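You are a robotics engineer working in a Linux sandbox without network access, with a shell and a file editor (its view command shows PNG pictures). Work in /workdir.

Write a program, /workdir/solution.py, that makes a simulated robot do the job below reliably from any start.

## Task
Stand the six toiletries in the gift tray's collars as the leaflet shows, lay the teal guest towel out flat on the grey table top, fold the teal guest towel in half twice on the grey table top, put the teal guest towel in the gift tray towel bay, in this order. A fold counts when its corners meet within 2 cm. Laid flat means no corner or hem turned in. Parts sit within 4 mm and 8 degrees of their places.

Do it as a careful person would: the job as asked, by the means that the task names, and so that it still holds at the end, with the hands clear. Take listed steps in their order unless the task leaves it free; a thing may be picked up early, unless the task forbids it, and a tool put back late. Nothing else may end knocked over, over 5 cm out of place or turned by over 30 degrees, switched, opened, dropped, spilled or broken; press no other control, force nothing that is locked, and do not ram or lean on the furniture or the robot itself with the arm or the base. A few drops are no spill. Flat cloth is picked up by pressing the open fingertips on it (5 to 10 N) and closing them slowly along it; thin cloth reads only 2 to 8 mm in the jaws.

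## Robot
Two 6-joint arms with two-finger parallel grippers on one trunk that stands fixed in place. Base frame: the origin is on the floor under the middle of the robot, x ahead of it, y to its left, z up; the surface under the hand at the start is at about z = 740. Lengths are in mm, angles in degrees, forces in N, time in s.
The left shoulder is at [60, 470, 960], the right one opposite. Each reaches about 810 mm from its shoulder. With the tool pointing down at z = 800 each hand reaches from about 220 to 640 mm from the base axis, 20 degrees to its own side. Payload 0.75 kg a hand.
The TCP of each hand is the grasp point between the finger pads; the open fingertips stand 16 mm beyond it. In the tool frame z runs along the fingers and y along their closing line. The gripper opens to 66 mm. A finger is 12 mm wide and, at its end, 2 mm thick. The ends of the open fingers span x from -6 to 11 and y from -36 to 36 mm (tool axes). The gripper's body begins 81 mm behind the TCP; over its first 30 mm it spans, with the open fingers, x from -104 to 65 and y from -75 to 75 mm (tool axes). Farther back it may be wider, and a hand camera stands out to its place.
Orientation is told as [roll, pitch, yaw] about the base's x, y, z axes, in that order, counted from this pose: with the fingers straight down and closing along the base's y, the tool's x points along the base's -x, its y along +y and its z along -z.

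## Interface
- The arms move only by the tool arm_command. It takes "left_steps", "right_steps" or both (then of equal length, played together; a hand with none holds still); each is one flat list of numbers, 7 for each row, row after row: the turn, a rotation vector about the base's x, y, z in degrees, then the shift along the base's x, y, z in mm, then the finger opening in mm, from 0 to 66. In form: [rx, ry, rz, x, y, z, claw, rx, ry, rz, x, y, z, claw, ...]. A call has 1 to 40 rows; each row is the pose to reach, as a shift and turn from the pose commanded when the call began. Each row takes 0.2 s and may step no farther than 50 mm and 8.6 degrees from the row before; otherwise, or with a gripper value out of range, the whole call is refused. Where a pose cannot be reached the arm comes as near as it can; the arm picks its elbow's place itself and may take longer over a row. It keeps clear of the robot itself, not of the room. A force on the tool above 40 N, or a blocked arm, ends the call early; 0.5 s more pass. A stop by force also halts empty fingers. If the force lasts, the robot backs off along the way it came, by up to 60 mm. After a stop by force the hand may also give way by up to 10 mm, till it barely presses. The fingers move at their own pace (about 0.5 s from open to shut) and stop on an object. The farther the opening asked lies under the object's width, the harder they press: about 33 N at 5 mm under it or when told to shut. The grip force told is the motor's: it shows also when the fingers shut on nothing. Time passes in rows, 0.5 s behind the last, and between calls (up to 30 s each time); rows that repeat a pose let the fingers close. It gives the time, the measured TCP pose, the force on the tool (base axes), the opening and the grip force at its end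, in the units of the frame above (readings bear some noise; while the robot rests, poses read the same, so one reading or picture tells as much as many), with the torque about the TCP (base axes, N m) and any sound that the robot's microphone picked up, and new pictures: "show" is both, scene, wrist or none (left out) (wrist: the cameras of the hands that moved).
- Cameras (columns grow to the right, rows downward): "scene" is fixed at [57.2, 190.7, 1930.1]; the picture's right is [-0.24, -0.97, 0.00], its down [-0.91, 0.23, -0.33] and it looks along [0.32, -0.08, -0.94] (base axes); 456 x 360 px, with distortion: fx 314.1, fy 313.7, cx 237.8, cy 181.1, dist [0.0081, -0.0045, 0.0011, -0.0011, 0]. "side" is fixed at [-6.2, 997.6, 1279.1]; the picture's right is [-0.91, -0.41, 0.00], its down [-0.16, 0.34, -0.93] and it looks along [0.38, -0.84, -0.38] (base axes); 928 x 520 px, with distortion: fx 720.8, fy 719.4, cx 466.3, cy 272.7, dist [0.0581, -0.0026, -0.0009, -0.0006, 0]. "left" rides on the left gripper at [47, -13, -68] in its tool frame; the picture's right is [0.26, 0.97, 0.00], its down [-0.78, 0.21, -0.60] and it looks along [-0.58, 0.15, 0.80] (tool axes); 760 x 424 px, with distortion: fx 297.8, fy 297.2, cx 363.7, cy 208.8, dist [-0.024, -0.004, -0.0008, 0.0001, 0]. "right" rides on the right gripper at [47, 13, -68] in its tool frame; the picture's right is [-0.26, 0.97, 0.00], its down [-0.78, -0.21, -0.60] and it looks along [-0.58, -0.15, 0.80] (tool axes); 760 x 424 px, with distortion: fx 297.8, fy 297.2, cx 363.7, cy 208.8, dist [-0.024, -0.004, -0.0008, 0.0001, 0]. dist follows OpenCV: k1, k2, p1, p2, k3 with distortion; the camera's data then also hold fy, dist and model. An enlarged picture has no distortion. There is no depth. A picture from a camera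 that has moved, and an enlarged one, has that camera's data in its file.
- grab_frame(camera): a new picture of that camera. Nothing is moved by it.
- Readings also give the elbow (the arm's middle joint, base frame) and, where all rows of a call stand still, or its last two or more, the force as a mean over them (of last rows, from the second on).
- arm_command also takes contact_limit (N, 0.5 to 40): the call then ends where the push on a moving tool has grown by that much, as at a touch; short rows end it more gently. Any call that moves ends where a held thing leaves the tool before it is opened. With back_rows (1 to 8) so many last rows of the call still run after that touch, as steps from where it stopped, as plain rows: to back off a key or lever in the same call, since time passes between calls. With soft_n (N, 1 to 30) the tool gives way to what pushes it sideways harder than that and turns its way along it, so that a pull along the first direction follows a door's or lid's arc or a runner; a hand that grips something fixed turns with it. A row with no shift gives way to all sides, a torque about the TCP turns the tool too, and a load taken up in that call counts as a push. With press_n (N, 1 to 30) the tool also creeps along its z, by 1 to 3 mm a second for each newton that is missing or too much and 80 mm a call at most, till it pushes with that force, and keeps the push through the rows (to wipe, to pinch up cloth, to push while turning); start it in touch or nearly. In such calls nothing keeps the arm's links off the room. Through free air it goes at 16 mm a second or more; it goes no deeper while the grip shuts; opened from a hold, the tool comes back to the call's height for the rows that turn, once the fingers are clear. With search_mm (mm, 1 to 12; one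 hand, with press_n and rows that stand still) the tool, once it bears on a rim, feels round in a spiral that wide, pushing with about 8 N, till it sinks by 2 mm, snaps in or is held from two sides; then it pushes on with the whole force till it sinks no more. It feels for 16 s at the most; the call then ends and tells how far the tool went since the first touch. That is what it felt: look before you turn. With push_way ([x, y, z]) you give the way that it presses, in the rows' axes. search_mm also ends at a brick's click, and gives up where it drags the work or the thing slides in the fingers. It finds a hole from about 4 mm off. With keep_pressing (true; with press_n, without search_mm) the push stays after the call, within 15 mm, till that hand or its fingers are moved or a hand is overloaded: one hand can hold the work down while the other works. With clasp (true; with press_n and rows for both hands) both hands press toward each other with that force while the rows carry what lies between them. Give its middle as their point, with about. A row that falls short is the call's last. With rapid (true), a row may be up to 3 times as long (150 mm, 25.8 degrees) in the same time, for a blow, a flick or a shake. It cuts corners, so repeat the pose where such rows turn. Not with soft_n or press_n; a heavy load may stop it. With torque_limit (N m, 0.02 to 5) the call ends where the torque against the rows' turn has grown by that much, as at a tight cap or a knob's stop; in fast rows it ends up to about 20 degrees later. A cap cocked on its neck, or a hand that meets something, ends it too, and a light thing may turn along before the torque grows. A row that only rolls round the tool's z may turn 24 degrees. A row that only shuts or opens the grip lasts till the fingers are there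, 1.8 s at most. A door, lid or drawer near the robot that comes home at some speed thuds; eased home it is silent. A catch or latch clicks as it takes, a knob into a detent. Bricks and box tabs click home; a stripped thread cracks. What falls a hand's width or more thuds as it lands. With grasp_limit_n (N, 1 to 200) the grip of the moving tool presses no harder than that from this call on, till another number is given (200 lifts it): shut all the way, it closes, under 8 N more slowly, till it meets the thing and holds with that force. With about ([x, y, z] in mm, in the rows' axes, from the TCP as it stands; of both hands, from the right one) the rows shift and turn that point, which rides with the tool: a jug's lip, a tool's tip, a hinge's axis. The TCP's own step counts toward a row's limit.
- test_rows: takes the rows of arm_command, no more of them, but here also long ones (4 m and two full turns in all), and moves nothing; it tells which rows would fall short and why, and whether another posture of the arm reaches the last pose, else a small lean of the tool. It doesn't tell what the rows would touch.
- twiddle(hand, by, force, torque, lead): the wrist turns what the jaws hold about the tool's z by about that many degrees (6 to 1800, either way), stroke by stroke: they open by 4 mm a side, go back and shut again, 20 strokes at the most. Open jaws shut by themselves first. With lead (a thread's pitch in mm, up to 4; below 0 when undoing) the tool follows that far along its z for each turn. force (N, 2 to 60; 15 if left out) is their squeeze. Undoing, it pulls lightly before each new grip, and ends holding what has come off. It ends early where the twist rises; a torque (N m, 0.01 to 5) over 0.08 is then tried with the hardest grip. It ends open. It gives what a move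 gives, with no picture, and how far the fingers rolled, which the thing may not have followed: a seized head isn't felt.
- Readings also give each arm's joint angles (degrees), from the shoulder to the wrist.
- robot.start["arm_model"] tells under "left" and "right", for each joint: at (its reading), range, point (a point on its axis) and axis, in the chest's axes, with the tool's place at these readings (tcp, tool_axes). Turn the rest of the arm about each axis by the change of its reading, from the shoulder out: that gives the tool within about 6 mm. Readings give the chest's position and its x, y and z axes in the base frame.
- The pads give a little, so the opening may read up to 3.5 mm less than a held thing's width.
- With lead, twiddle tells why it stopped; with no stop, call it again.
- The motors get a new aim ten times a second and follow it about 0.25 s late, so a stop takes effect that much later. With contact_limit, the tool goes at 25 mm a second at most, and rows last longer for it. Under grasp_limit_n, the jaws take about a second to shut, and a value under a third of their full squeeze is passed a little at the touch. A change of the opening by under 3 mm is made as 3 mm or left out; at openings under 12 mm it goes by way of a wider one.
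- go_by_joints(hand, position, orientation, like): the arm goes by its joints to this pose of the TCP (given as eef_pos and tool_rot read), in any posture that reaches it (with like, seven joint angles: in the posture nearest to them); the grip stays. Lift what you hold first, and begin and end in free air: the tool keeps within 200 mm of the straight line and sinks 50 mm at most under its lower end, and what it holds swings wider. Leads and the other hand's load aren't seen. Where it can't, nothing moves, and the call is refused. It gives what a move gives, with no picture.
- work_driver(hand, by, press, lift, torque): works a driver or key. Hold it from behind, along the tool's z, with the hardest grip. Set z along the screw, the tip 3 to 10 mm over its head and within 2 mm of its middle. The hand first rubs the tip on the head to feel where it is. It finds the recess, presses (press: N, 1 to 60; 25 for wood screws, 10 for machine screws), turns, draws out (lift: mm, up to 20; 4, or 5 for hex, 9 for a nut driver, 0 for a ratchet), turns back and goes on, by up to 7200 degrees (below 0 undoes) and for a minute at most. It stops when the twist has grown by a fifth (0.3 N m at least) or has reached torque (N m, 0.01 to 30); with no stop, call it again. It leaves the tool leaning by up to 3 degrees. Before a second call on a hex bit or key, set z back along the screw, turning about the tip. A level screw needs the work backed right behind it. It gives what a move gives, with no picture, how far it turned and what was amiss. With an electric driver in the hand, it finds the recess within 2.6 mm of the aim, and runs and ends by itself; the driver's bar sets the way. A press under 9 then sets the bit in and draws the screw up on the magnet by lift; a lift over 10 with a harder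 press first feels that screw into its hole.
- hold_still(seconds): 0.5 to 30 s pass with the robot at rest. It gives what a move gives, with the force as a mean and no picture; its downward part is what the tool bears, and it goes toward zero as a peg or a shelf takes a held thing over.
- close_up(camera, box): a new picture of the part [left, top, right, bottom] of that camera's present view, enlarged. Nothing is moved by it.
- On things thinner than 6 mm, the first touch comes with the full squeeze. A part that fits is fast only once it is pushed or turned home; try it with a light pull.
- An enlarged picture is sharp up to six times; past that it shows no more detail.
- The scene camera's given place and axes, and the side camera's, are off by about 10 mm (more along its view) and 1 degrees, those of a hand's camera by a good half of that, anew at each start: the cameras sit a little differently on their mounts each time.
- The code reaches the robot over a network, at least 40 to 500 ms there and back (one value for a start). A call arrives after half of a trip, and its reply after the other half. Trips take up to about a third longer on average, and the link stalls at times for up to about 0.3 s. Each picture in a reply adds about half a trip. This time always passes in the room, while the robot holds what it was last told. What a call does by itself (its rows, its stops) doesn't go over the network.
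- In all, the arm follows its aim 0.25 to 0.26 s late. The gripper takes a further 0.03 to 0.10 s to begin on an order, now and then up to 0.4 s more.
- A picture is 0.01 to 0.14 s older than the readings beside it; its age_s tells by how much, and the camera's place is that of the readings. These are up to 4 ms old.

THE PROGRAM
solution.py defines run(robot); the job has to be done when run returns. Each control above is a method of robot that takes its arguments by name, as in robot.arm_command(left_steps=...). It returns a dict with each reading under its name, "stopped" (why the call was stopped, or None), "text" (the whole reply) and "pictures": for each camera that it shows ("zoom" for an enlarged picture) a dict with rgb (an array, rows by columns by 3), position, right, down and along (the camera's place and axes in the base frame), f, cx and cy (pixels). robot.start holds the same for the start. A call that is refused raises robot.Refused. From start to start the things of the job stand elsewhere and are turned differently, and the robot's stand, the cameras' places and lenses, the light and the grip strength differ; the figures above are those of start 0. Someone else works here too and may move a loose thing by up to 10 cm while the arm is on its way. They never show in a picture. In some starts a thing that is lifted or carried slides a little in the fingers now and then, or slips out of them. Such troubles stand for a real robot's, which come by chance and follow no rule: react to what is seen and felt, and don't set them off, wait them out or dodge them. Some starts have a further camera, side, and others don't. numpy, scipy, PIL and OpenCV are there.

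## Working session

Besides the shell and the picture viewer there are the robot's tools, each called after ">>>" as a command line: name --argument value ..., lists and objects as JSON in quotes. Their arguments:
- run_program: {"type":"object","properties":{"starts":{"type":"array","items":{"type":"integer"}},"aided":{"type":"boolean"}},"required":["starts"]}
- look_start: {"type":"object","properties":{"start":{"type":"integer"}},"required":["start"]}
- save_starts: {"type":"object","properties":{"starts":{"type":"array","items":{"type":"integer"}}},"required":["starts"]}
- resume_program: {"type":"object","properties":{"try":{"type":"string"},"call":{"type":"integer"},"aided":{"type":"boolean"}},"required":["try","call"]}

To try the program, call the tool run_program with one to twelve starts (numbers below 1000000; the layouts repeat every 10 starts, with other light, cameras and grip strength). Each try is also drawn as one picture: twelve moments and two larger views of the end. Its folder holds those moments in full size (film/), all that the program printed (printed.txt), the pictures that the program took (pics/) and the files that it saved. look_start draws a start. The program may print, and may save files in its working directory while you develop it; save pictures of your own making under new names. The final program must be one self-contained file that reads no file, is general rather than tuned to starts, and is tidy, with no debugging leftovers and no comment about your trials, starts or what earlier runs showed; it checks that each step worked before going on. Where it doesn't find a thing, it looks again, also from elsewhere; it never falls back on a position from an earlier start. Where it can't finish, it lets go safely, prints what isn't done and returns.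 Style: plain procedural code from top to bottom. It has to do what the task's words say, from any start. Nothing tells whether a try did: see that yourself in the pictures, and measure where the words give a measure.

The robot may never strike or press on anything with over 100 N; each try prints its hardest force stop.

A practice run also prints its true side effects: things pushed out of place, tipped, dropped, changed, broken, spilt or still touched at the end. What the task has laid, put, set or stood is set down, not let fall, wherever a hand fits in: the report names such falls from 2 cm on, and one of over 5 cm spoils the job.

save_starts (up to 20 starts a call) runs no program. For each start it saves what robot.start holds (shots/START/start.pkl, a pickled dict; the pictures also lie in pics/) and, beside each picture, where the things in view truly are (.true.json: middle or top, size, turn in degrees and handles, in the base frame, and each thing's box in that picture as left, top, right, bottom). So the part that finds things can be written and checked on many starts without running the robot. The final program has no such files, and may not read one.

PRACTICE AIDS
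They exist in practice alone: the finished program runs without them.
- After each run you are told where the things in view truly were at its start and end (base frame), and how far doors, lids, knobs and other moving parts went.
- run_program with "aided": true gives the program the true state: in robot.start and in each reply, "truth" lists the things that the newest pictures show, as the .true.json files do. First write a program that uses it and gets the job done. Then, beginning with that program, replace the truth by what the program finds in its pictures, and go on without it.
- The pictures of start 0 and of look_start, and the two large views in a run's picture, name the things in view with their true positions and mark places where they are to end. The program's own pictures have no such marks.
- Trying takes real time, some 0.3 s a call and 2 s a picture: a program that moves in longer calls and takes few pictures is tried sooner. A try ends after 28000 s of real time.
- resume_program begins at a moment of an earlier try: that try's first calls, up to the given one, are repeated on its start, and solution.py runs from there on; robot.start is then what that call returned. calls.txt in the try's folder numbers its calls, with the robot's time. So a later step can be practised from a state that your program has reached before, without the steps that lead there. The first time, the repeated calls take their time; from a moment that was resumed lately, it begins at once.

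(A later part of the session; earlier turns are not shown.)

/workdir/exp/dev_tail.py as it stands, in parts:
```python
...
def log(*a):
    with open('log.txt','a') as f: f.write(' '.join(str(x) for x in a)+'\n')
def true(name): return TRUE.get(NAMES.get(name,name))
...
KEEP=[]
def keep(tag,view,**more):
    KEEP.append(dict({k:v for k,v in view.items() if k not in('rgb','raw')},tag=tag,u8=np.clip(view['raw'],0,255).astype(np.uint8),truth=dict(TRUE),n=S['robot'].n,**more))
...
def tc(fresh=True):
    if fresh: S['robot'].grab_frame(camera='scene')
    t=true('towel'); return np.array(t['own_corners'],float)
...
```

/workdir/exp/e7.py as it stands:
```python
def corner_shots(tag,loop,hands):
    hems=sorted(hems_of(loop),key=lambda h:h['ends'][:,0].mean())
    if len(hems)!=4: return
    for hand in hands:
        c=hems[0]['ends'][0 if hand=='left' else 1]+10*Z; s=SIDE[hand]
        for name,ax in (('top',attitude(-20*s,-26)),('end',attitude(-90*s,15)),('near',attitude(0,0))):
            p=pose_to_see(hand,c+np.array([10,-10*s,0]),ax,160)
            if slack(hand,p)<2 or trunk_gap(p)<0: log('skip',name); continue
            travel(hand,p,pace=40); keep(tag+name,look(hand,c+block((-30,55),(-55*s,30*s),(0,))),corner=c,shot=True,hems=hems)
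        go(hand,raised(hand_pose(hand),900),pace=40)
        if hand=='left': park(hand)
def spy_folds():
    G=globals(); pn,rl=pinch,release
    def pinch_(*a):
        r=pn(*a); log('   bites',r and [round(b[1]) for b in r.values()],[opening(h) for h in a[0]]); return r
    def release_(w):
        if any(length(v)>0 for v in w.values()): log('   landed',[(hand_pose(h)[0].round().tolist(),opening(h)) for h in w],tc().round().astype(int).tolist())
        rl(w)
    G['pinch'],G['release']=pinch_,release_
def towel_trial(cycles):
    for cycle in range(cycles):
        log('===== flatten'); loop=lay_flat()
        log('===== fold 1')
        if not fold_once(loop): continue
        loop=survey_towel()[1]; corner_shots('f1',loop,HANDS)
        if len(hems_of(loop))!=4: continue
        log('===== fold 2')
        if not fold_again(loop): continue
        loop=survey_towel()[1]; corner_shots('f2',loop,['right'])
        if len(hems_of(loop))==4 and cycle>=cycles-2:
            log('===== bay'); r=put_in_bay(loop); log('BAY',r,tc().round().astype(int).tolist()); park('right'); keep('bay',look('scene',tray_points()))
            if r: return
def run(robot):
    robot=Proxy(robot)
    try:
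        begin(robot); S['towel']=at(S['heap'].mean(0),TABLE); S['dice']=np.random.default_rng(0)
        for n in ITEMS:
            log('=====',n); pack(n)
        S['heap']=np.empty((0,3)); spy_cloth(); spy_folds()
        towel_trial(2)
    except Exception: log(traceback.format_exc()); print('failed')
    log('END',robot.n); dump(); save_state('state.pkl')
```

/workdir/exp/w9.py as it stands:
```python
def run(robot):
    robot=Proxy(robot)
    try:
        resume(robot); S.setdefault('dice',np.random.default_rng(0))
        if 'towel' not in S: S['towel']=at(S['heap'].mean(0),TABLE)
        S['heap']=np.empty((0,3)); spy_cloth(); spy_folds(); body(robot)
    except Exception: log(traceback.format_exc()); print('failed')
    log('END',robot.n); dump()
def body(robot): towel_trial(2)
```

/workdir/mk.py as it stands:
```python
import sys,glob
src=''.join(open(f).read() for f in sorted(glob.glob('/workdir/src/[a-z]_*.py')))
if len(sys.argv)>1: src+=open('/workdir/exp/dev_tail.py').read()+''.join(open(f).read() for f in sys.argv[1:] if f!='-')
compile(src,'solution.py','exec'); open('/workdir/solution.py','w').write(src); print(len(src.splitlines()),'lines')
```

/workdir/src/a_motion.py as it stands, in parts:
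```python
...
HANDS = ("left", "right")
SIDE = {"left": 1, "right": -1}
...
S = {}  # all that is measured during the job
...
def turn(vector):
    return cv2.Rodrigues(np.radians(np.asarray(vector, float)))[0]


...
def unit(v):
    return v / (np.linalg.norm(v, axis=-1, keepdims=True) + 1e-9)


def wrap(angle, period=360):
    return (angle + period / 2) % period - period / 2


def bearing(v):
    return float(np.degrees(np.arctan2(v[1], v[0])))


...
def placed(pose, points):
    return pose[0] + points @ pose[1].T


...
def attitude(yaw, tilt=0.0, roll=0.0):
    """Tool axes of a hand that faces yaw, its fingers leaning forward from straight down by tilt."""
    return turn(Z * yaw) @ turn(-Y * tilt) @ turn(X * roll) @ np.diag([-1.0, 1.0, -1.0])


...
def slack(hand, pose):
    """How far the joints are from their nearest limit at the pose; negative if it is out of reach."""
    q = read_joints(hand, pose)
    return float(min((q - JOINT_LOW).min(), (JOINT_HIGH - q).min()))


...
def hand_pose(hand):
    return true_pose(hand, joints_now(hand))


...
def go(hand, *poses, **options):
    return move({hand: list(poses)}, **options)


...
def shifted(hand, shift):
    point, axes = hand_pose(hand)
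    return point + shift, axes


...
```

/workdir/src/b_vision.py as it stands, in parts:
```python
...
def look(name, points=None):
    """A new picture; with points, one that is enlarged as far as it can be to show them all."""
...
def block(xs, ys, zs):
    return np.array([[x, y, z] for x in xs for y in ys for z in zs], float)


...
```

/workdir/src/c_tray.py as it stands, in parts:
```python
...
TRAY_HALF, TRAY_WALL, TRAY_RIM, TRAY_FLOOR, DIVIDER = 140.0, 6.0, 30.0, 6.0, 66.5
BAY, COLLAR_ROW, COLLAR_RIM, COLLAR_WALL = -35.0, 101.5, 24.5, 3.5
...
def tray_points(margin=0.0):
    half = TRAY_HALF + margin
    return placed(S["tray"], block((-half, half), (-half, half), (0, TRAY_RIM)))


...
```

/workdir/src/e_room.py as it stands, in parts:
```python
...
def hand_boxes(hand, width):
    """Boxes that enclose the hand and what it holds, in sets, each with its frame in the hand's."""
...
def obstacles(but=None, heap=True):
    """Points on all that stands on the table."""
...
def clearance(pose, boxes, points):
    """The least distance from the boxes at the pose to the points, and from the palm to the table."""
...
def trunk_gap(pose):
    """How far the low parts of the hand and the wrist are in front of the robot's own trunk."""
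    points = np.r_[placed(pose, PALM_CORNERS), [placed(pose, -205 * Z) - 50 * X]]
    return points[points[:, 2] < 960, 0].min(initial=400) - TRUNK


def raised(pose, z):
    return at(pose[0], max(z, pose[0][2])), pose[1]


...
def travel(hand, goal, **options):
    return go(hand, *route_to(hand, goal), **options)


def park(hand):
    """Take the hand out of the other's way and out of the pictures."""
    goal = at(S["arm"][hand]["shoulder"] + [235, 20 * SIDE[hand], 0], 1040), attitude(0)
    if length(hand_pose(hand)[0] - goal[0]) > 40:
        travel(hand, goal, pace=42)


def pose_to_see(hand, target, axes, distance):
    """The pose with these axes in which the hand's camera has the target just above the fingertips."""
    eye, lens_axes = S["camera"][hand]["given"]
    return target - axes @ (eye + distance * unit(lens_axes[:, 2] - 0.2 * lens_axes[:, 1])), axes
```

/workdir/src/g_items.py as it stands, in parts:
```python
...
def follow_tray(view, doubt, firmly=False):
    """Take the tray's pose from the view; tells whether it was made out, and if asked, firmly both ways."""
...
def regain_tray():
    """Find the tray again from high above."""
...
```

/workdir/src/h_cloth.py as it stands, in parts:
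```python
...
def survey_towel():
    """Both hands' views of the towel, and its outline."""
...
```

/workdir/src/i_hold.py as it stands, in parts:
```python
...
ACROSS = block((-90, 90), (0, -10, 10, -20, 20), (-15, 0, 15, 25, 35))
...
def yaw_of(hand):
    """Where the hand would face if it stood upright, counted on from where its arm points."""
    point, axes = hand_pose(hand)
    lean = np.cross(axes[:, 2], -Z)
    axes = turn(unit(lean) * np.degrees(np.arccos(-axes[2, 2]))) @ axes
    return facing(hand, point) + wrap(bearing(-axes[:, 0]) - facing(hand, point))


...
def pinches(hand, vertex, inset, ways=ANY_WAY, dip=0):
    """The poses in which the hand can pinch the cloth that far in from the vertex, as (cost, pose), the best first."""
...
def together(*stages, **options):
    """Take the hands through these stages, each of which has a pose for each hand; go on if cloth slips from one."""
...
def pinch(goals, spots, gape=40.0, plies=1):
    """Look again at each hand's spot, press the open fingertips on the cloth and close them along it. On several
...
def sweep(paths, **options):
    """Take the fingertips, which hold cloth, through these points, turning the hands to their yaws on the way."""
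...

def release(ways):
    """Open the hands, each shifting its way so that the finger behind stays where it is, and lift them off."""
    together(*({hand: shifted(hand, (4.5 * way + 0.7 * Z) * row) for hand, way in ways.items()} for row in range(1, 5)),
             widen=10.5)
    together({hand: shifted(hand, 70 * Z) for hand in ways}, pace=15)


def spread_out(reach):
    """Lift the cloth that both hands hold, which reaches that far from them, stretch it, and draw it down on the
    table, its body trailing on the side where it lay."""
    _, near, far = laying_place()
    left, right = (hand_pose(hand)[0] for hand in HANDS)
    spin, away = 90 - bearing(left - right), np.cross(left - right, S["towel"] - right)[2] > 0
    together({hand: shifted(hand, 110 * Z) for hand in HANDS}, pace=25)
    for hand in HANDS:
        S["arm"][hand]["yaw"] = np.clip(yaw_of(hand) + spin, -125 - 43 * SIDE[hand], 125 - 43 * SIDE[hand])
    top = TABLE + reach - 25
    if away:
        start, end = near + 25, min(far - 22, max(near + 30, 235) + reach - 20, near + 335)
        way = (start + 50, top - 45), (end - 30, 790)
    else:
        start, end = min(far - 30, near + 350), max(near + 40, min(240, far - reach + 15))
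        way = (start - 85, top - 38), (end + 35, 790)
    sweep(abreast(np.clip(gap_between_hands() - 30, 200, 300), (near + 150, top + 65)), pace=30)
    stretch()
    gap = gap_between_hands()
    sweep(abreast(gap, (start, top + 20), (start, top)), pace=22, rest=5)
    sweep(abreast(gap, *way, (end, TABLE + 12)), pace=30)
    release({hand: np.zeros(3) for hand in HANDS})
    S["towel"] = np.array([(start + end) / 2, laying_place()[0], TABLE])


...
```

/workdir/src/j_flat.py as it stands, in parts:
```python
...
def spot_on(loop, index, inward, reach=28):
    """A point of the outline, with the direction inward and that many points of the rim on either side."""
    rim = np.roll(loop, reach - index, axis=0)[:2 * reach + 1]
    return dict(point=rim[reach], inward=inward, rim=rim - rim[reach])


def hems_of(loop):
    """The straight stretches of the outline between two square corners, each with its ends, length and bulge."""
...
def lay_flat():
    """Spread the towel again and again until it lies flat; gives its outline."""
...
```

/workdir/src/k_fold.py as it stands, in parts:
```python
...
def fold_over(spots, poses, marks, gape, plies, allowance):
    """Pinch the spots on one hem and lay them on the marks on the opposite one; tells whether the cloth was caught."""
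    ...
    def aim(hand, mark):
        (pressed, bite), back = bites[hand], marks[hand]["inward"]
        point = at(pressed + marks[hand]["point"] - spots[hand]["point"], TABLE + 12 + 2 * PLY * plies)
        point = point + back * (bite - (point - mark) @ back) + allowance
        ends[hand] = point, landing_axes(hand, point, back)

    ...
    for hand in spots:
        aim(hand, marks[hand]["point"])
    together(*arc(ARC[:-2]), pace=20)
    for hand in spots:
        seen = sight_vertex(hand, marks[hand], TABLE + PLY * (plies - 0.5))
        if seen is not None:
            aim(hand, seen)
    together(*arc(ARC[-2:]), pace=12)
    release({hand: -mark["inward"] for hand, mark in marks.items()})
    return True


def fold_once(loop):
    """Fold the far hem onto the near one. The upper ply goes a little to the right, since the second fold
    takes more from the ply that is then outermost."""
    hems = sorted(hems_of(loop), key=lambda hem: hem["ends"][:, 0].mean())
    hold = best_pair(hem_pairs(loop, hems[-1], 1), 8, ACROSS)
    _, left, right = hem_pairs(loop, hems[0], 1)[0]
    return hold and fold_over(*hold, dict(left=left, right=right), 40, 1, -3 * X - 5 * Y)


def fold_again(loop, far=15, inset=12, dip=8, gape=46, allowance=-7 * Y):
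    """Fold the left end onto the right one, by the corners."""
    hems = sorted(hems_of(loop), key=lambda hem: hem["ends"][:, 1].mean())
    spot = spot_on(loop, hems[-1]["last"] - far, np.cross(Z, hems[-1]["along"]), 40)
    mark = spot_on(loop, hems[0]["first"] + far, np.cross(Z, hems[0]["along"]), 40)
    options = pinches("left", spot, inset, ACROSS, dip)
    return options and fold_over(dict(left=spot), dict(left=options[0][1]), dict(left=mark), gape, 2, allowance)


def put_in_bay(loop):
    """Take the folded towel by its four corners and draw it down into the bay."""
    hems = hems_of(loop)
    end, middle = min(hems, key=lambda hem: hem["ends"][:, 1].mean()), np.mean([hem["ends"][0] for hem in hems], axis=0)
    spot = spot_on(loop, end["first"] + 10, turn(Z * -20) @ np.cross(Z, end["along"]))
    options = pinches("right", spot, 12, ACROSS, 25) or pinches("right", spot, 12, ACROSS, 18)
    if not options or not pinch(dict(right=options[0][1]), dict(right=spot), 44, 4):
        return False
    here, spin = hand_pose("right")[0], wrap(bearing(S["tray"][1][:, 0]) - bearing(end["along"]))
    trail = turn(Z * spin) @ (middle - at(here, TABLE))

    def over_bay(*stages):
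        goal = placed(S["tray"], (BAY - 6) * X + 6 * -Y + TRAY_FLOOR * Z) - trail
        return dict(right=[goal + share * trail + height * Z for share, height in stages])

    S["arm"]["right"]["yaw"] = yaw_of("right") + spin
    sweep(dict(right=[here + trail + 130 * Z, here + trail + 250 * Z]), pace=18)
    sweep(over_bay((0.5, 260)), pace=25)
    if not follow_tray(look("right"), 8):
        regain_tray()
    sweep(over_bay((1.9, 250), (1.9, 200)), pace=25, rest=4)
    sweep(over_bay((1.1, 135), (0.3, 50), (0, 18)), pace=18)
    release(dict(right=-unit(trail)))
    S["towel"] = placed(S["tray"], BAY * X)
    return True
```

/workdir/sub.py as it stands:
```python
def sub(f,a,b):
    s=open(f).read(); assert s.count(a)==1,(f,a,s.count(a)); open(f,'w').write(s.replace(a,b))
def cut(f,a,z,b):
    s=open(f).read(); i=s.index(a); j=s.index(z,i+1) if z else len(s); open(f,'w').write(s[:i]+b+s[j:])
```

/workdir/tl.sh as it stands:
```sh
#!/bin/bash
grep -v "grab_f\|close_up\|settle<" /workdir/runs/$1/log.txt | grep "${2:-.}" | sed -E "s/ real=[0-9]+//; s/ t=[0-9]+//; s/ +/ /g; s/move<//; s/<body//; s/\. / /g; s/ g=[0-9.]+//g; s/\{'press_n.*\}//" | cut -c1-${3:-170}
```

View /workdir/v/a.png

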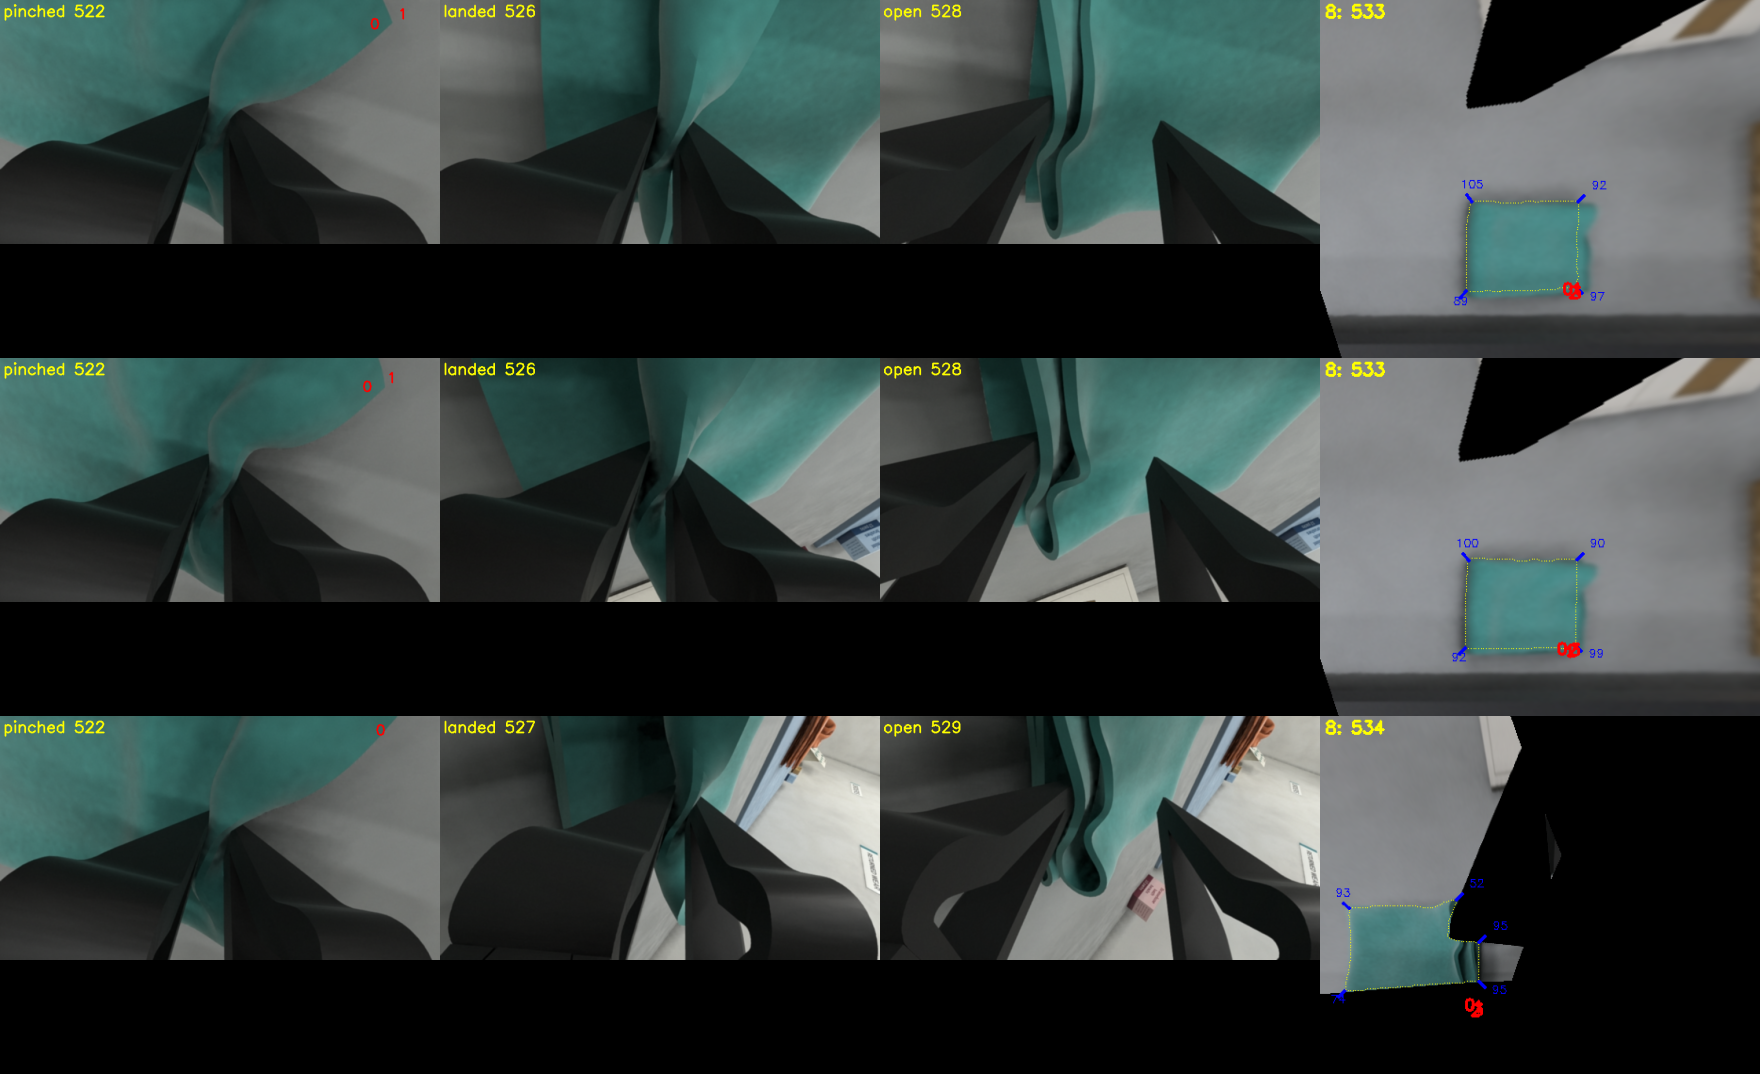

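```bash
cd /workdir && cat > /tmp/p.py <<'E'
from sub import *
f='src/i_hold.py'
cut(f,"def release(ways):","def spread_out",'''def release(ways, comb=0):
    """Open the hands, each shifting its way so that the finger behind stays where it is. Let that finger comb
    the hem out by that many mm, and lift the hands off."""
    together(*({hand: shifted(hand, (4.5 * way + 0.7 * Z) * row) for hand, way in ways.items()} for row in range(1, 5)),
             widen=10.5)
    if comb:
        together({hand: shifted(hand, comb * way + 4 * Z) for hand, way in ways.items()}, pace=8)
    together({hand: shifted(hand, 70 * Z) for hand in ways}, pace=15)


''')
f='src/k_fold.py'
cut(f,"def fold_again","def put_in_bay",'''def middle_spot(loop, hem):
    return spot_on(loop, (hem["first"] + hem["last"]) // 2, np.cross(Z, hem["along"]), 50)


def fold_again(loop):
    """Fold the left end onto the right one. A deep bite stiffens the hem, so that its corners turn over with it."""
    hems = sorted(hems_of(loop), key=lambda hem: hem["ends"][:, 1].mean())
    spot, mark = middle_spot(loop, hems[-1]), middle_spot(loop, hems[0])
    options = pinches("left", spot, 22, ACROSS, 12)
    return options and fold_over(dict(left=spot), dict(left=options[0][1]), dict(left=mark), 60, 2, -8 * Y - 3 * X)


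''')
sub(f,'''    release({hand: -mark["inward"] for hand, mark in marks.items()})''','''    release({hand: -mark["inward"] for hand, mark in marks.items()}, 55 * (plies - 1))''')
sub(f,"-3 * X - 5 * Y","-3 * X - 8 * Y")
cut(f,"def put_in_bay",None,'''def put_in_bay(loop, aim=(-57, -80), way=((140, 170, 250), (140, 170, 205), (80, 98, 160), (20, 25, 55), (0, 0, 18)), inset=12, gape=44, comb=0):
    """Take the folded towel by its four corners and draw it down into the bay."""
    end = min(hems_of(loop), key=lambda hem: hem["ends"][:, 1].mean())
    spot = spot_on(loop, end["first"] + 10, turn(Z * -20) @ np.cross(Z, end["along"]))
    options = pinches("right", spot, inset, ACROSS, 25) or pinches("right", spot, inset, ACROSS, 18)
    if not options or not pinch(dict(right=options[0][1]), dict(right=spot), gape, 4):
        return False

    def over_bay(*offsets):
        return dict(right=list(placed(S["tray"], np.array(offsets) + [BAY + aim[0], aim[1], TRAY_FLOOR])))

    here = hand_pose("right")[0]
    S["arm"]["right"]["yaw"] = yaw_of("right") + wrap(bearing(S["tray"][1][:, 0]) - bearing(end["along"]))
    sweep(dict(right=[here + [45, 60, 130], here + [45, 60, 250]]), pace=18)
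    sweep(over_bay((30, 40, 260)), pace=25)
    if not follow_tray(look("right"), 8):
        regain_tray()
    sweep(over_bay(*way[:2]), pace=25, rest=4)
    sweep(over_bay(*way[2:]), pace=18)
    release(dict(right=S["tray"][1] @ -unit(np.array([0.35, 1, 0]))), comb)
    S["towel"] = placed(S["tray"], BAY * X)
    return True
''')
E
python3 /tmp/p.py
cat > exp/w11.py <<'E'
def next_args():
    n=int(open('/workdir/counter').read()); open('/workdir/counter','w').write(str(n+1)); return dict(SETS[n%len(SETS)])
def body(robot):
    A=next_args(); log('===== bay',A); G=globals(); sw=sweep
    loop=survey_towel()[1]; KEEP.clear(); n=[0]
    def sweep_(p,**o):
        sw(p,**o); n[0]+=1
        if n[0] in (3,4): keep('l',look('left',block((230,430),(-600,-320),(740,1000 if n[0]==3 else 800)))); log('   at',hand_pose('right')[0].round(),tc().round().astype(int).tolist())
    G['sweep']=sweep_
    pk=park
    def park_(h):
        if h=='left': travel('left',pose_to_see('left',S['tray'][0]+120*Z-35*X,attitude(-90,35),850),pace=42)
        else: pk(h)
    G['park']=park_
    r=put_in_bay(loop,**A); log('BAY',r,tc().round().astype(int).tolist())
    travel('right',pose_to_see('right',S['tray'][0]-35*X,attitude(0,-20),300),pace=40); keep('bay',look('right',tray_points()))
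E
cat > exp/a.py <<'E'
SETS=[dict(),dict(inset=20,gape=58),]
E
echo 0 > counter; python3 mk.py exp/e7.py exp/w9.py exp/w11.py exp/a.py; grep MARK runs/041_start8/log.txt
```

```text
2192 lines
MARK  512
MARK  533
```

>>> resume_program --try "041_start8" --call 533 --aided true

```text
start 8: the program ran to its end; ended at 889 s after 21 calls; force stops 0; side effects: guest towel is still touched; picture: runs/044_start8/film.png
truly, at the start (base frame, mm): small shower gel bottle middle [365.0, 186.0, 783.0], turned 171.0 degrees; small bath foam bottle middle [486.0, 189.0, 783.0], turned 138.0 degrees; rose soap carton middle [456.0, 260.0, 775.0], turned -11.0 degrees; body butter jar middle [483.0, 16.0, 760.0], turned 115.0 degrees; lip balm stick middle [462.0, 317.0, 773.0], turned 52.0 degrees; bath oil vial middle [294.0, 125.0, 772.0], turned 94.0 degrees; teal guest towel middle [362.0, -147.0, 764.0], its own corners [[359.0, -67.0, 743.0], [306.0, -154.0, 743.0], [308.0, -286.0, 743.0], [415.0, -75.0, 753.0]], 23% lying open; grey table top top [528.0, -150.0, 740.0], turned 90.0 degrees; gift tray towel bay top [328.0, -460.0, 746.0], turned 90.0 degrees; gift tray middle [363.0, -460.0, 755.0], turned -90.0 degrees; gift set leaflet middle [708.0, -93.0, 873.0], turned -81.0 degrees
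truly, at the end (base frame, mm): small shower gel bottle middle [467.0, -349.0, 789.0], turned -171.0 degrees; small bath foam bottle middle [466.0, -388.0, 789.0], turned 167.0 degrees; rose soap carton middle [467.0, -441.0, 781.0], turned -90.0 degrees; body butter jar middle [467.0, -501.0, 766.0], turned 160.0 degrees; lip balm stick middle [466.0, -544.0, 779.0], turned 2.0 degrees; bath oil vial middle [467.0, -576.0, 778.0], turned 110.0 degrees; teal guest towel middle [331.0, -493.0, 763.0], its own corners [[252.0, -529.0, 785.0], [252.0, -537.0, 793.0], [248.0, -540.0, 776.0], [253.0, -542.0, 765.0]], 24% lying open; grey table top top [528.0, -150.0, 740.0], turned 90.0 degrees; gift tray towel bay top [329.0, -461.0, 746.0], turned 90.0 degrees; gift tray middle [364.0, -461.0, 755.0], turned -90.0 degrees
failed
```

>>> resume_program --try "041_start8" --call 533 --aided true

```text
start 8: the program ran to its end; ended at 890 s after 22 calls; force stops 0; side effects: guest towel is still touched; picture: runs/045_start8/film.png
truly, at the start (base frame, mm): small shower gel bottle middle [365.0, 186.0, 783.0], turned 171.0 degrees; small bath foam bottle middle [486.0, 189.0, 783.0], turned 138.0 degrees; rose soap carton middle [456.0, 260.0, 775.0], turned -11.0 degrees; body butter jar middle [483.0, 16.0, 760.0], turned 115.0 degrees; lip balm stick middle [462.0, 317.0, 773.0], turned 52.0 degrees; bath oil vial middle [294.0, 125.0, 772.0], turned 94.0 degrees; teal guest towel middle [362.0, -147.0, 764.0], its own corners [[359.0, -67.0, 743.0], [306.0, -154.0, 743.0], [308.0, -286.0, 743.0], [415.0, -75.0, 753.0]], 23% lying open; grey table top top [528.0, -150.0, 740.0], turned 90.0 degrees; gift tray towel bay top [328.0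, -460.0, 746.0], turned 90.0 degrees; gift tray middle [363.0, -460.0, 755.0], turned -90.0 degrees; gift set leaflet middle [708.0, -93.0, 873.0], turned -81.0 degrees
truly, at the end (base frame, mm): small shower gel bottle middle [467.0, -349.0, 789.0], turned -171.0 degrees; small bath foam bottle middle [466.0, -388.0, 789.0], turned 167.0 degrees; rose soap carton middle [467.0, -441.0, 781.0], turned -90.0 degrees; body butter jar middle [467.0, -501.0, 766.0], turned 160.0 degrees; lip balm stick middle [466.0, -544.0, 779.0], turned 2.0 degrees; bath oil vial middle [467.0, -576.0, 778.0], turned 110.0 degrees; teal guest towel middle [332.0, -498.0, 763.0], its own corners [[250.0, -525.0, 784.0], [246.0, -532.0, 791.0], [243.0, -536.0, 776.0], [254.0, -543.0, 762.0]], 23% lying open; grey table top top [528.0, -150.0, 740.0], turned 90.0 degrees; gift tray towel bay top [329.0, -461.0, 746.0], turned 90.0 degrees; gift tray middle [364.0, -461.0, 755.0], turned -90.0 degrees
failed
```

```bash
cd /workdir && for r in 044 045; do ./tl.sh ${r}_start8 "=====\|^   [abjl]\|Err\|File\|stopped\|short\|Give\|BAY\|sweep\|release" 200; done; python3 sv.py 4 440 044_start8,045_start8
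```

```text
===== bay {}
 bites [38] [8.9]
#546 together<sweep<sweep_ r n=21 [318.2 57 974.8] F=[ 7.4 15.8 1 ] o=8.5 
#547 together<sweep<sweep_ r n=30 [ 305.8 -503.3 1024 ] F=[-5.2 2.5 -4.3] o=8.4 
#549 together<sweep<sweep_ r n=15 [ 412.3 -374.2 948 ] F=[-0.5 -0.2 1.7] o=8.4 
 at [ 412 -374 948.] [[387, -361, 964], [388, -368, 971], [383, -371, 956], [388, -374, 944]]
#552 together<sweep<sweep_ r n=18 [ 276.6 -539.7 770 ] F=[1.8 1.7 3.4] o=8.3 
 at [ 277 -540 770.] [[252, -529, 785], [252, -537, 793], [248, -540, 776], [253, -542, 765]]
 File "solution.py", line 2172, in run
 File "solution.py", line 2190, in body
 r=put_in_bay(loop,**A); log('BAY',r,tc().round().astype(int).tolist())
 File "solution.py", line 2006, in put_in_bay
 release(dict(right=S["tray"][1] @ -unit(np.array([0.35, 1, 0]))), comb)
TypeError: spy_folds.<locals>.release_() takes 1 positional argument but 2 were given
===== bay {'inset': 20, 'gape': 58}
 bites [47] [8.6]
#547 together<sweep<sweep_ r n=21 [318 63.5 976.9] F=[ 8.2 17.9 2.7] o=8.2 
#548 together<sweep<sweep_ r n=30 [ 306.8 -504.1 1023 ] F=[-5.1 3 -4.5] o=7.9 
#550 together<sweep<sweep_ r n=15 [ 414.2 -373.1 948.5] F=[ 2 -0.7 3.6] o=7.9 
 at [ 414 -373 949.] [[389, -356, 963], [385, -362, 970], [382, -367, 955], [393, -373, 941]]
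#553 together<sweep<sweep_ r n=18 [ 274.4 -539.8 771 ] F=[2.9 1.1 4.8] o=7.9 
 at [ 274 -540 771.] [[250, -525, 784], [246, -532, 791], [243, -536, 776], [254, -543, 762]]
 File "solution.py", line 2172, in run
 File "solution.py", line 2190, in body
 r=put_in_bay(loop,**A); log('BAY',r,tc().round().astype(int).tolist())
 File "solution.py", line 2006, in put_in_bay
 release(dict(right=S["tray"][1] @ -unit(np.array([0.35, 1, 0]))), comb)
TypeError: spy_folds.<locals>.release_() takes 1 positional argument but 2 were given
```

View /workdir/v/a.png

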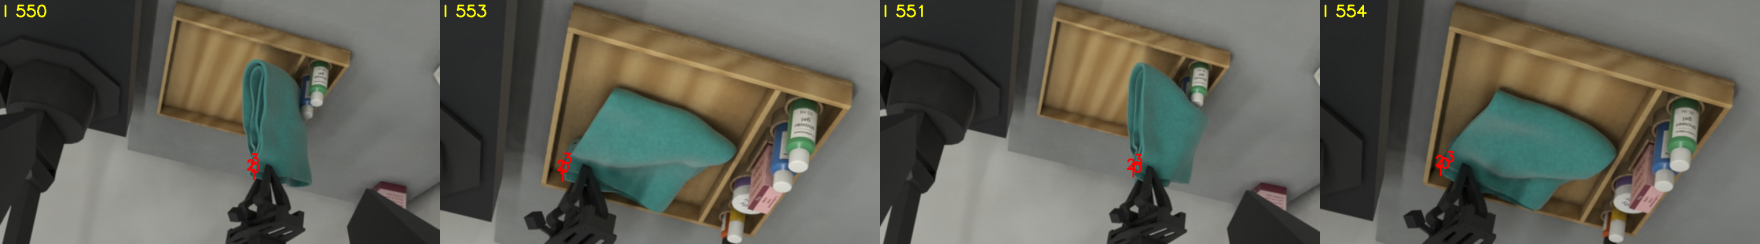

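```bash
cd /workdir && sed -i 's/def release_(w):/def release_(w,*a):/; s/        rl(w)/        rl(w,*a)/' exp/e7.py && cat > exp/a.py <<'E'
SETS=[dict(way=((40,175,250),(40,175,200),(25,100,155),(5,25,55),(0,0,18))),dict(way=((80,175,250),(80,175,200),(45,100,155),(10,25,55),(0,0,18)),inset=18,gape=54,comb=20),]
E
echo 0 > counter; python3 mk.py exp/e7.py exp/w9.py exp/w11.py exp/a.py
```

```text
2192 lines
```

>>> resume_program --try "041_start8" --call 533 --aided true

```text
start 8: the program ran to its end; ended at 894 s after 27 calls; force stops 0; side effects: none; picture: runs/046_start8/film.png
truly, at the start (base frame, mm): small shower gel bottle middle [365.0, 186.0, 783.0], turned 171.0 degrees; small bath foam bottle middle [486.0, 189.0, 783.0], turned 138.0 degrees; rose soap carton middle [456.0, 260.0, 775.0], turned -11.0 degrees; body butter jar middle [483.0, 16.0, 760.0], turned 115.0 degrees; lip balm stick middle [462.0, 317.0, 773.0], turned 52.0 degrees; bath oil vial middle [294.0, 125.0, 772.0], turned 94.0 degrees; teal guest towel middle [362.0, -147.0, 764.0], its own corners [[359.0, -67.0, 743.0], [306.0, -154.0, 743.0], [308.0, -286.0, 743.0], [415.0, -75.0, 753.0]], 23% lying open; grey table top top [528.0, -150.0, 740.0], turned 90.0 degrees; gift tray towel bay top [328.0, -460.0, 746.0], turned 90.0 degrees; gift tray middle [363.0, -460.0, 755.0], turned -90.0 degrees; gift set leaflet middle [708.0, -93.0, 873.0], turned -81.0 degrees
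truly, at the end (base frame, mm): small shower gel bottle middle [467.0, -349.0, 789.0], turned -171.0 degrees; small bath foam bottle middle [466.0, -388.0, 789.0], turned 167.0 degrees; rose soap carton middle [467.0, -441.0, 781.0], turned -90.0 degrees; body butter jar middle [467.0, -501.0, 766.0], turned 160.0 degrees; lip balm stick middle [466.0, -545.0, 779.0], turned 2.0 degrees; bath oil vial middle [467.0, -576.0, 778.0], turned 110.0 degrees; teal guest towel middle [308.0, -479.0, 764.0], its own corners [[248.0, -550.0, 775.0], [252.0, -566.0, 767.0], [248.0, -558.0, 757.0], [260.0, -574.0, 754.0]], 23% lying open; grey table top top [528.0, -150.0, 740.0], turned 90.0 degrees; gift tray towel bay top [329.0, -461.0, 746.0], turned 90.0 degrees; gift tray middle [364.0, -461.0, 755.0], turned -90.0 degrees
```

>>> resume_program --try "041_start8" --call 533 --aided true

```text
start 8: the program ran to its end; ended at 896 s after 28 calls; force stops 0; side effects: none; picture: runs/047_start8/film.png
truly, at the start (base frame, mm): small shower gel bottle middle [365.0, 186.0, 783.0], turned 171.0 degrees; small bath foam bottle middle [486.0, 189.0, 783.0], turned 138.0 degrees; rose soap carton middle [456.0, 260.0, 775.0], turned -11.0 degrees; body butter jar middle [483.0, 16.0, 760.0], turned 115.0 degrees; lip balm stick middle [462.0, 317.0, 773.0], turned 52.0 degrees; bath oil vial middle [294.0, 125.0, 772.0], turned 94.0 degrees; teal guest towel middle [362.0, -147.0, 764.0], its own corners [[359.0, -67.0, 743.0], [306.0, -154.0, 743.0], [308.0, -286.0, 743.0], [415.0, -75.0, 753.0]], 23% lying open; grey table top top [528.0, -150.0, 740.0], turned 90.0 degrees; gift tray towel bay top [328.0, -460.0, 746.0], turned 90.0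 degrees; gift tray middle [363.0, -460.0, 755.0], turned -90.0 degrees; gift set leaflet middle [708.0, -93.0, 873.0], turned -81.0 degrees
truly, at the end (base frame, mm): small shower gel bottle middle [467.0, -349.0, 789.0], turned -171.0 degrees; small bath foam bottle middle [466.0, -388.0, 789.0], turned 167.0 degrees; rose soap carton middle [467.0, -441.0, 781.0], turned -90.0 degrees; body butter jar middle [467.0, -501.0, 766.0], turned 160.0 degrees; lip balm stick middle [466.0, -544.0, 779.0], turned 2.0 degrees; bath oil vial middle [467.0, -576.0, 778.0], turned 110.0 degrees; teal guest towel middle [323.0, -489.0, 761.0], its own corners [[242.0, -540.0, 766.0], [241.0, -557.0, 763.0], [239.0, -545.0, 755.0], [243.0, -552.0, 751.0]], 24% lying open; grey table top top [528.0, -150.0, 740.0], turned 90.0 degrees; gift tray towel bay top [329.0, -461.0, 746.0], turned 90.0 degrees; gift tray middle [364.0, -461.0, 755.0], turned -90.0 degrees
```

```bash
cd /workdir && for r in 046 047; do ./tl.sh ${r}_start8 "=====\|^   [abjl]\|Err\|File\|stopped\|short\|Give\|BAY" 200; done; python3 sv.py 3 600 046_start8,047_start8
```

```text
===== bay {'way': ((40, 175, 250), (40, 175, 200), (25, 100, 155), (5, 25, 55), (0, 0, 18))}
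 bites [37] [8.9]
 at [ 313 -369 946.] [[290, -355, 961], [287, -362, 969], [283, -366, 953], [291, -370, 940]]
 at [ 277 -539 769.] [[255, -528, 784], [252, -535, 792], [248, -538, 776], [256, -541, 762]]
 landed [([277.0, -539.0, 769.0], 8.3)] [[255, -528, 784], [252, -535, 792], [248, -538, 776], [256, -541, 762]]
BAY True [[248, -550, 775], [252, -566, 767], [248, -558, 757], [260, -574, 754]]
===== bay {'way': ((80, 175, 250), (80, 175, 200), (45, 100, 155), (10, 25, 55), (0, 0, 18)), 'inset': 18, 'gape': 54, 'comb': 20}
 bites [48] [8.5]
 at [ 352 -370 945.] [[325, -354, 959], [322, -361, 967], [319, -364, 952], [329, -370, 938]]
 at [ 277 -539 769.] [[250, -526, 783], [247, -532, 791], [244, -536, 776], [254, -541, 763]]
 landed [([277.0, -539.0, 769.0], 7.8)] [[250, -526, 783], [247, -532, 791], [244, -536, 776], [254, -541, 763]]
BAY True [[242, -540, 766], [241, -557, 763], [239, -545, 755], [243, -552, 751]]
```

View /workdir/v/a.png

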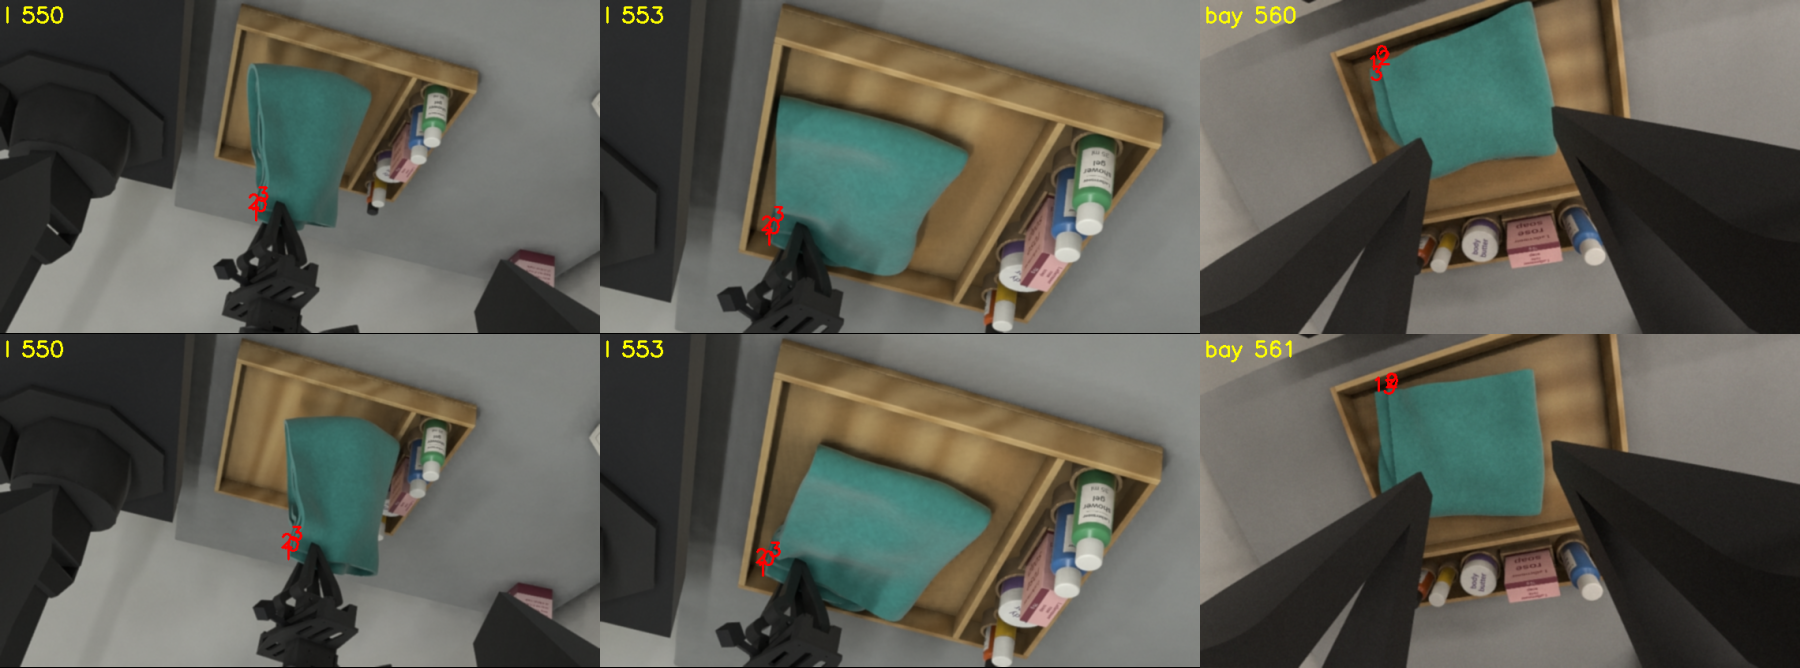

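```bash
cd /workdir && cat > /tmp/p.py <<'E'
from sub import *
f='src/k_fold.py'
cut(f,"def put_in_bay",None,'''def put_in_bay(loop):
    """Take the folded towel by its four corners and draw it down into the bay; tells whether it was caught."""
    end = min(hems_of(loop), key=lambda hem: hem["ends"][:, 1].mean())
    spot = spot_on(loop, end["first"] + 10, turn(Z * -20) @ np.cross(Z, end["along"]))
    options = pinches("right", spot, 18, ACROSS, 25) or pinches("right", spot, 18, ACROSS, 18)
    if not options or not pinch(dict(right=options[0][1]), dict(right=spot), 54, 4):
        return False

    def over_bay(*offsets):
        return dict(right=list(placed(S["tray"], np.array(offsets) + [BAY - 48, -62, TRAY_FLOOR])))

    here = hand_pose("right")[0]
    S["arm"]["right"]["yaw"] = yaw_of("right") + wrap(bearing(S["tray"][1][:, 0]) - bearing(end["along"]))
    sweep(dict(right=[here + [45, 60, 130], here + [45, 60, 250]]), pace=18)
    sweep(over_bay((20, 20, 260)), pace=25)
    if not follow_tray(look("right"), 8):
        regain_tray()
    sweep(over_bay((64, 165, 250), (64, 165, 200)), pace=25, rest=4)
    sweep(over_bay((36, 95, 155), (8, 25, 55), (0, 0, 18)), pace=18)
    release(dict(right=S["tray"][1] @ -unit(Y + 0.35 * X)), 20)
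    S["towel"] = placed(S["tray"], BAY * X)
    return True
''')
f='exp/e7.py'
cut(f,"def corner_shots","def spy_folds",'''def spreads():
    C=tc(False)[:,:2]; d=np.linalg.norm(C[:,None]-C,axis=2); return d
def shots_at(tag,hand,c,**more):
    s=SIDE[hand]
    for name,ax in (('top',attitude(-20*s,-26)),('end',attitude(-90*s,15)),('diag',attitude(-50*s,5))):
        p=pose_to_see(hand,c+np.array([10,-10*s,0]),ax,170)
        if slack(hand,p)<2 or trunk_gap(p)<0 or clearance(p,hand_boxes(None,66),obstacles())<10: log('skip',name); continue
        travel(hand,p,pace=40); keep(tag+name,look(hand,c+block((-30,65),(-65*s,30*s),(0,))),corner=c,shot=True,**more)
    go(hand,raised(hand_pose(hand),900),pace=40)
def corner_shots(tag,loop,hands):
    hems=sorted(hems_of(loop),key=lambda h:h['ends'][:,0].mean())
    if len(hems)!=4: return
    for hand in hands:
        shots_at(tag,hand,hems[0]['ends'][0 if hand=='left' else 1]+10*Z,hems=hems)
        if hand=='left': park(hand)
''')
cut(f,"def towel_trial","def run(",'''def towel_trial(cycles):
    for cycle in range(cycles+2):
        log('===== flatten'); loop=lay_flat()
        log('===== fold 1')
        if not fold_once(loop): continue
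        loop=survey_towel()[1]; log('RES1',np.sort(spreads(),axis=1)[:,1].round().tolist()); corner_shots('f1',loop,HANDS)
        if len(hems_of(loop))!=4: continue
        log('===== fold 2')
        if not fold_again(loop): continue
        loop=survey_towel()[1]; log('RES2',spreads().max().round()); corner_shots('f2',loop,['right'])
        if len(hems_of(loop))==4 and cycle>=cycles-1:
            log('===== bay'); r=put_in_bay(loop); log('BAY',r,tc().round().astype(int).tolist(),'RES3',spreads().max().round(),true('towel')['centre'],true('tray')['centre'])
            if r:
                mark('bay'); shots_at('bay','right',tc(False).mean(0),tray=S['tray'])
                travel('right',pose_to_see('right',placed(S['tray'],-35*X),attitude(0,-20),330),pace=40); keep('bayall',look('right',tray_points()),tray=S['tray']); park('right'); return
''')
E
python3 /tmp/p.py; python3 mk.py exp/e7.py
```

```text
2172 lines
```

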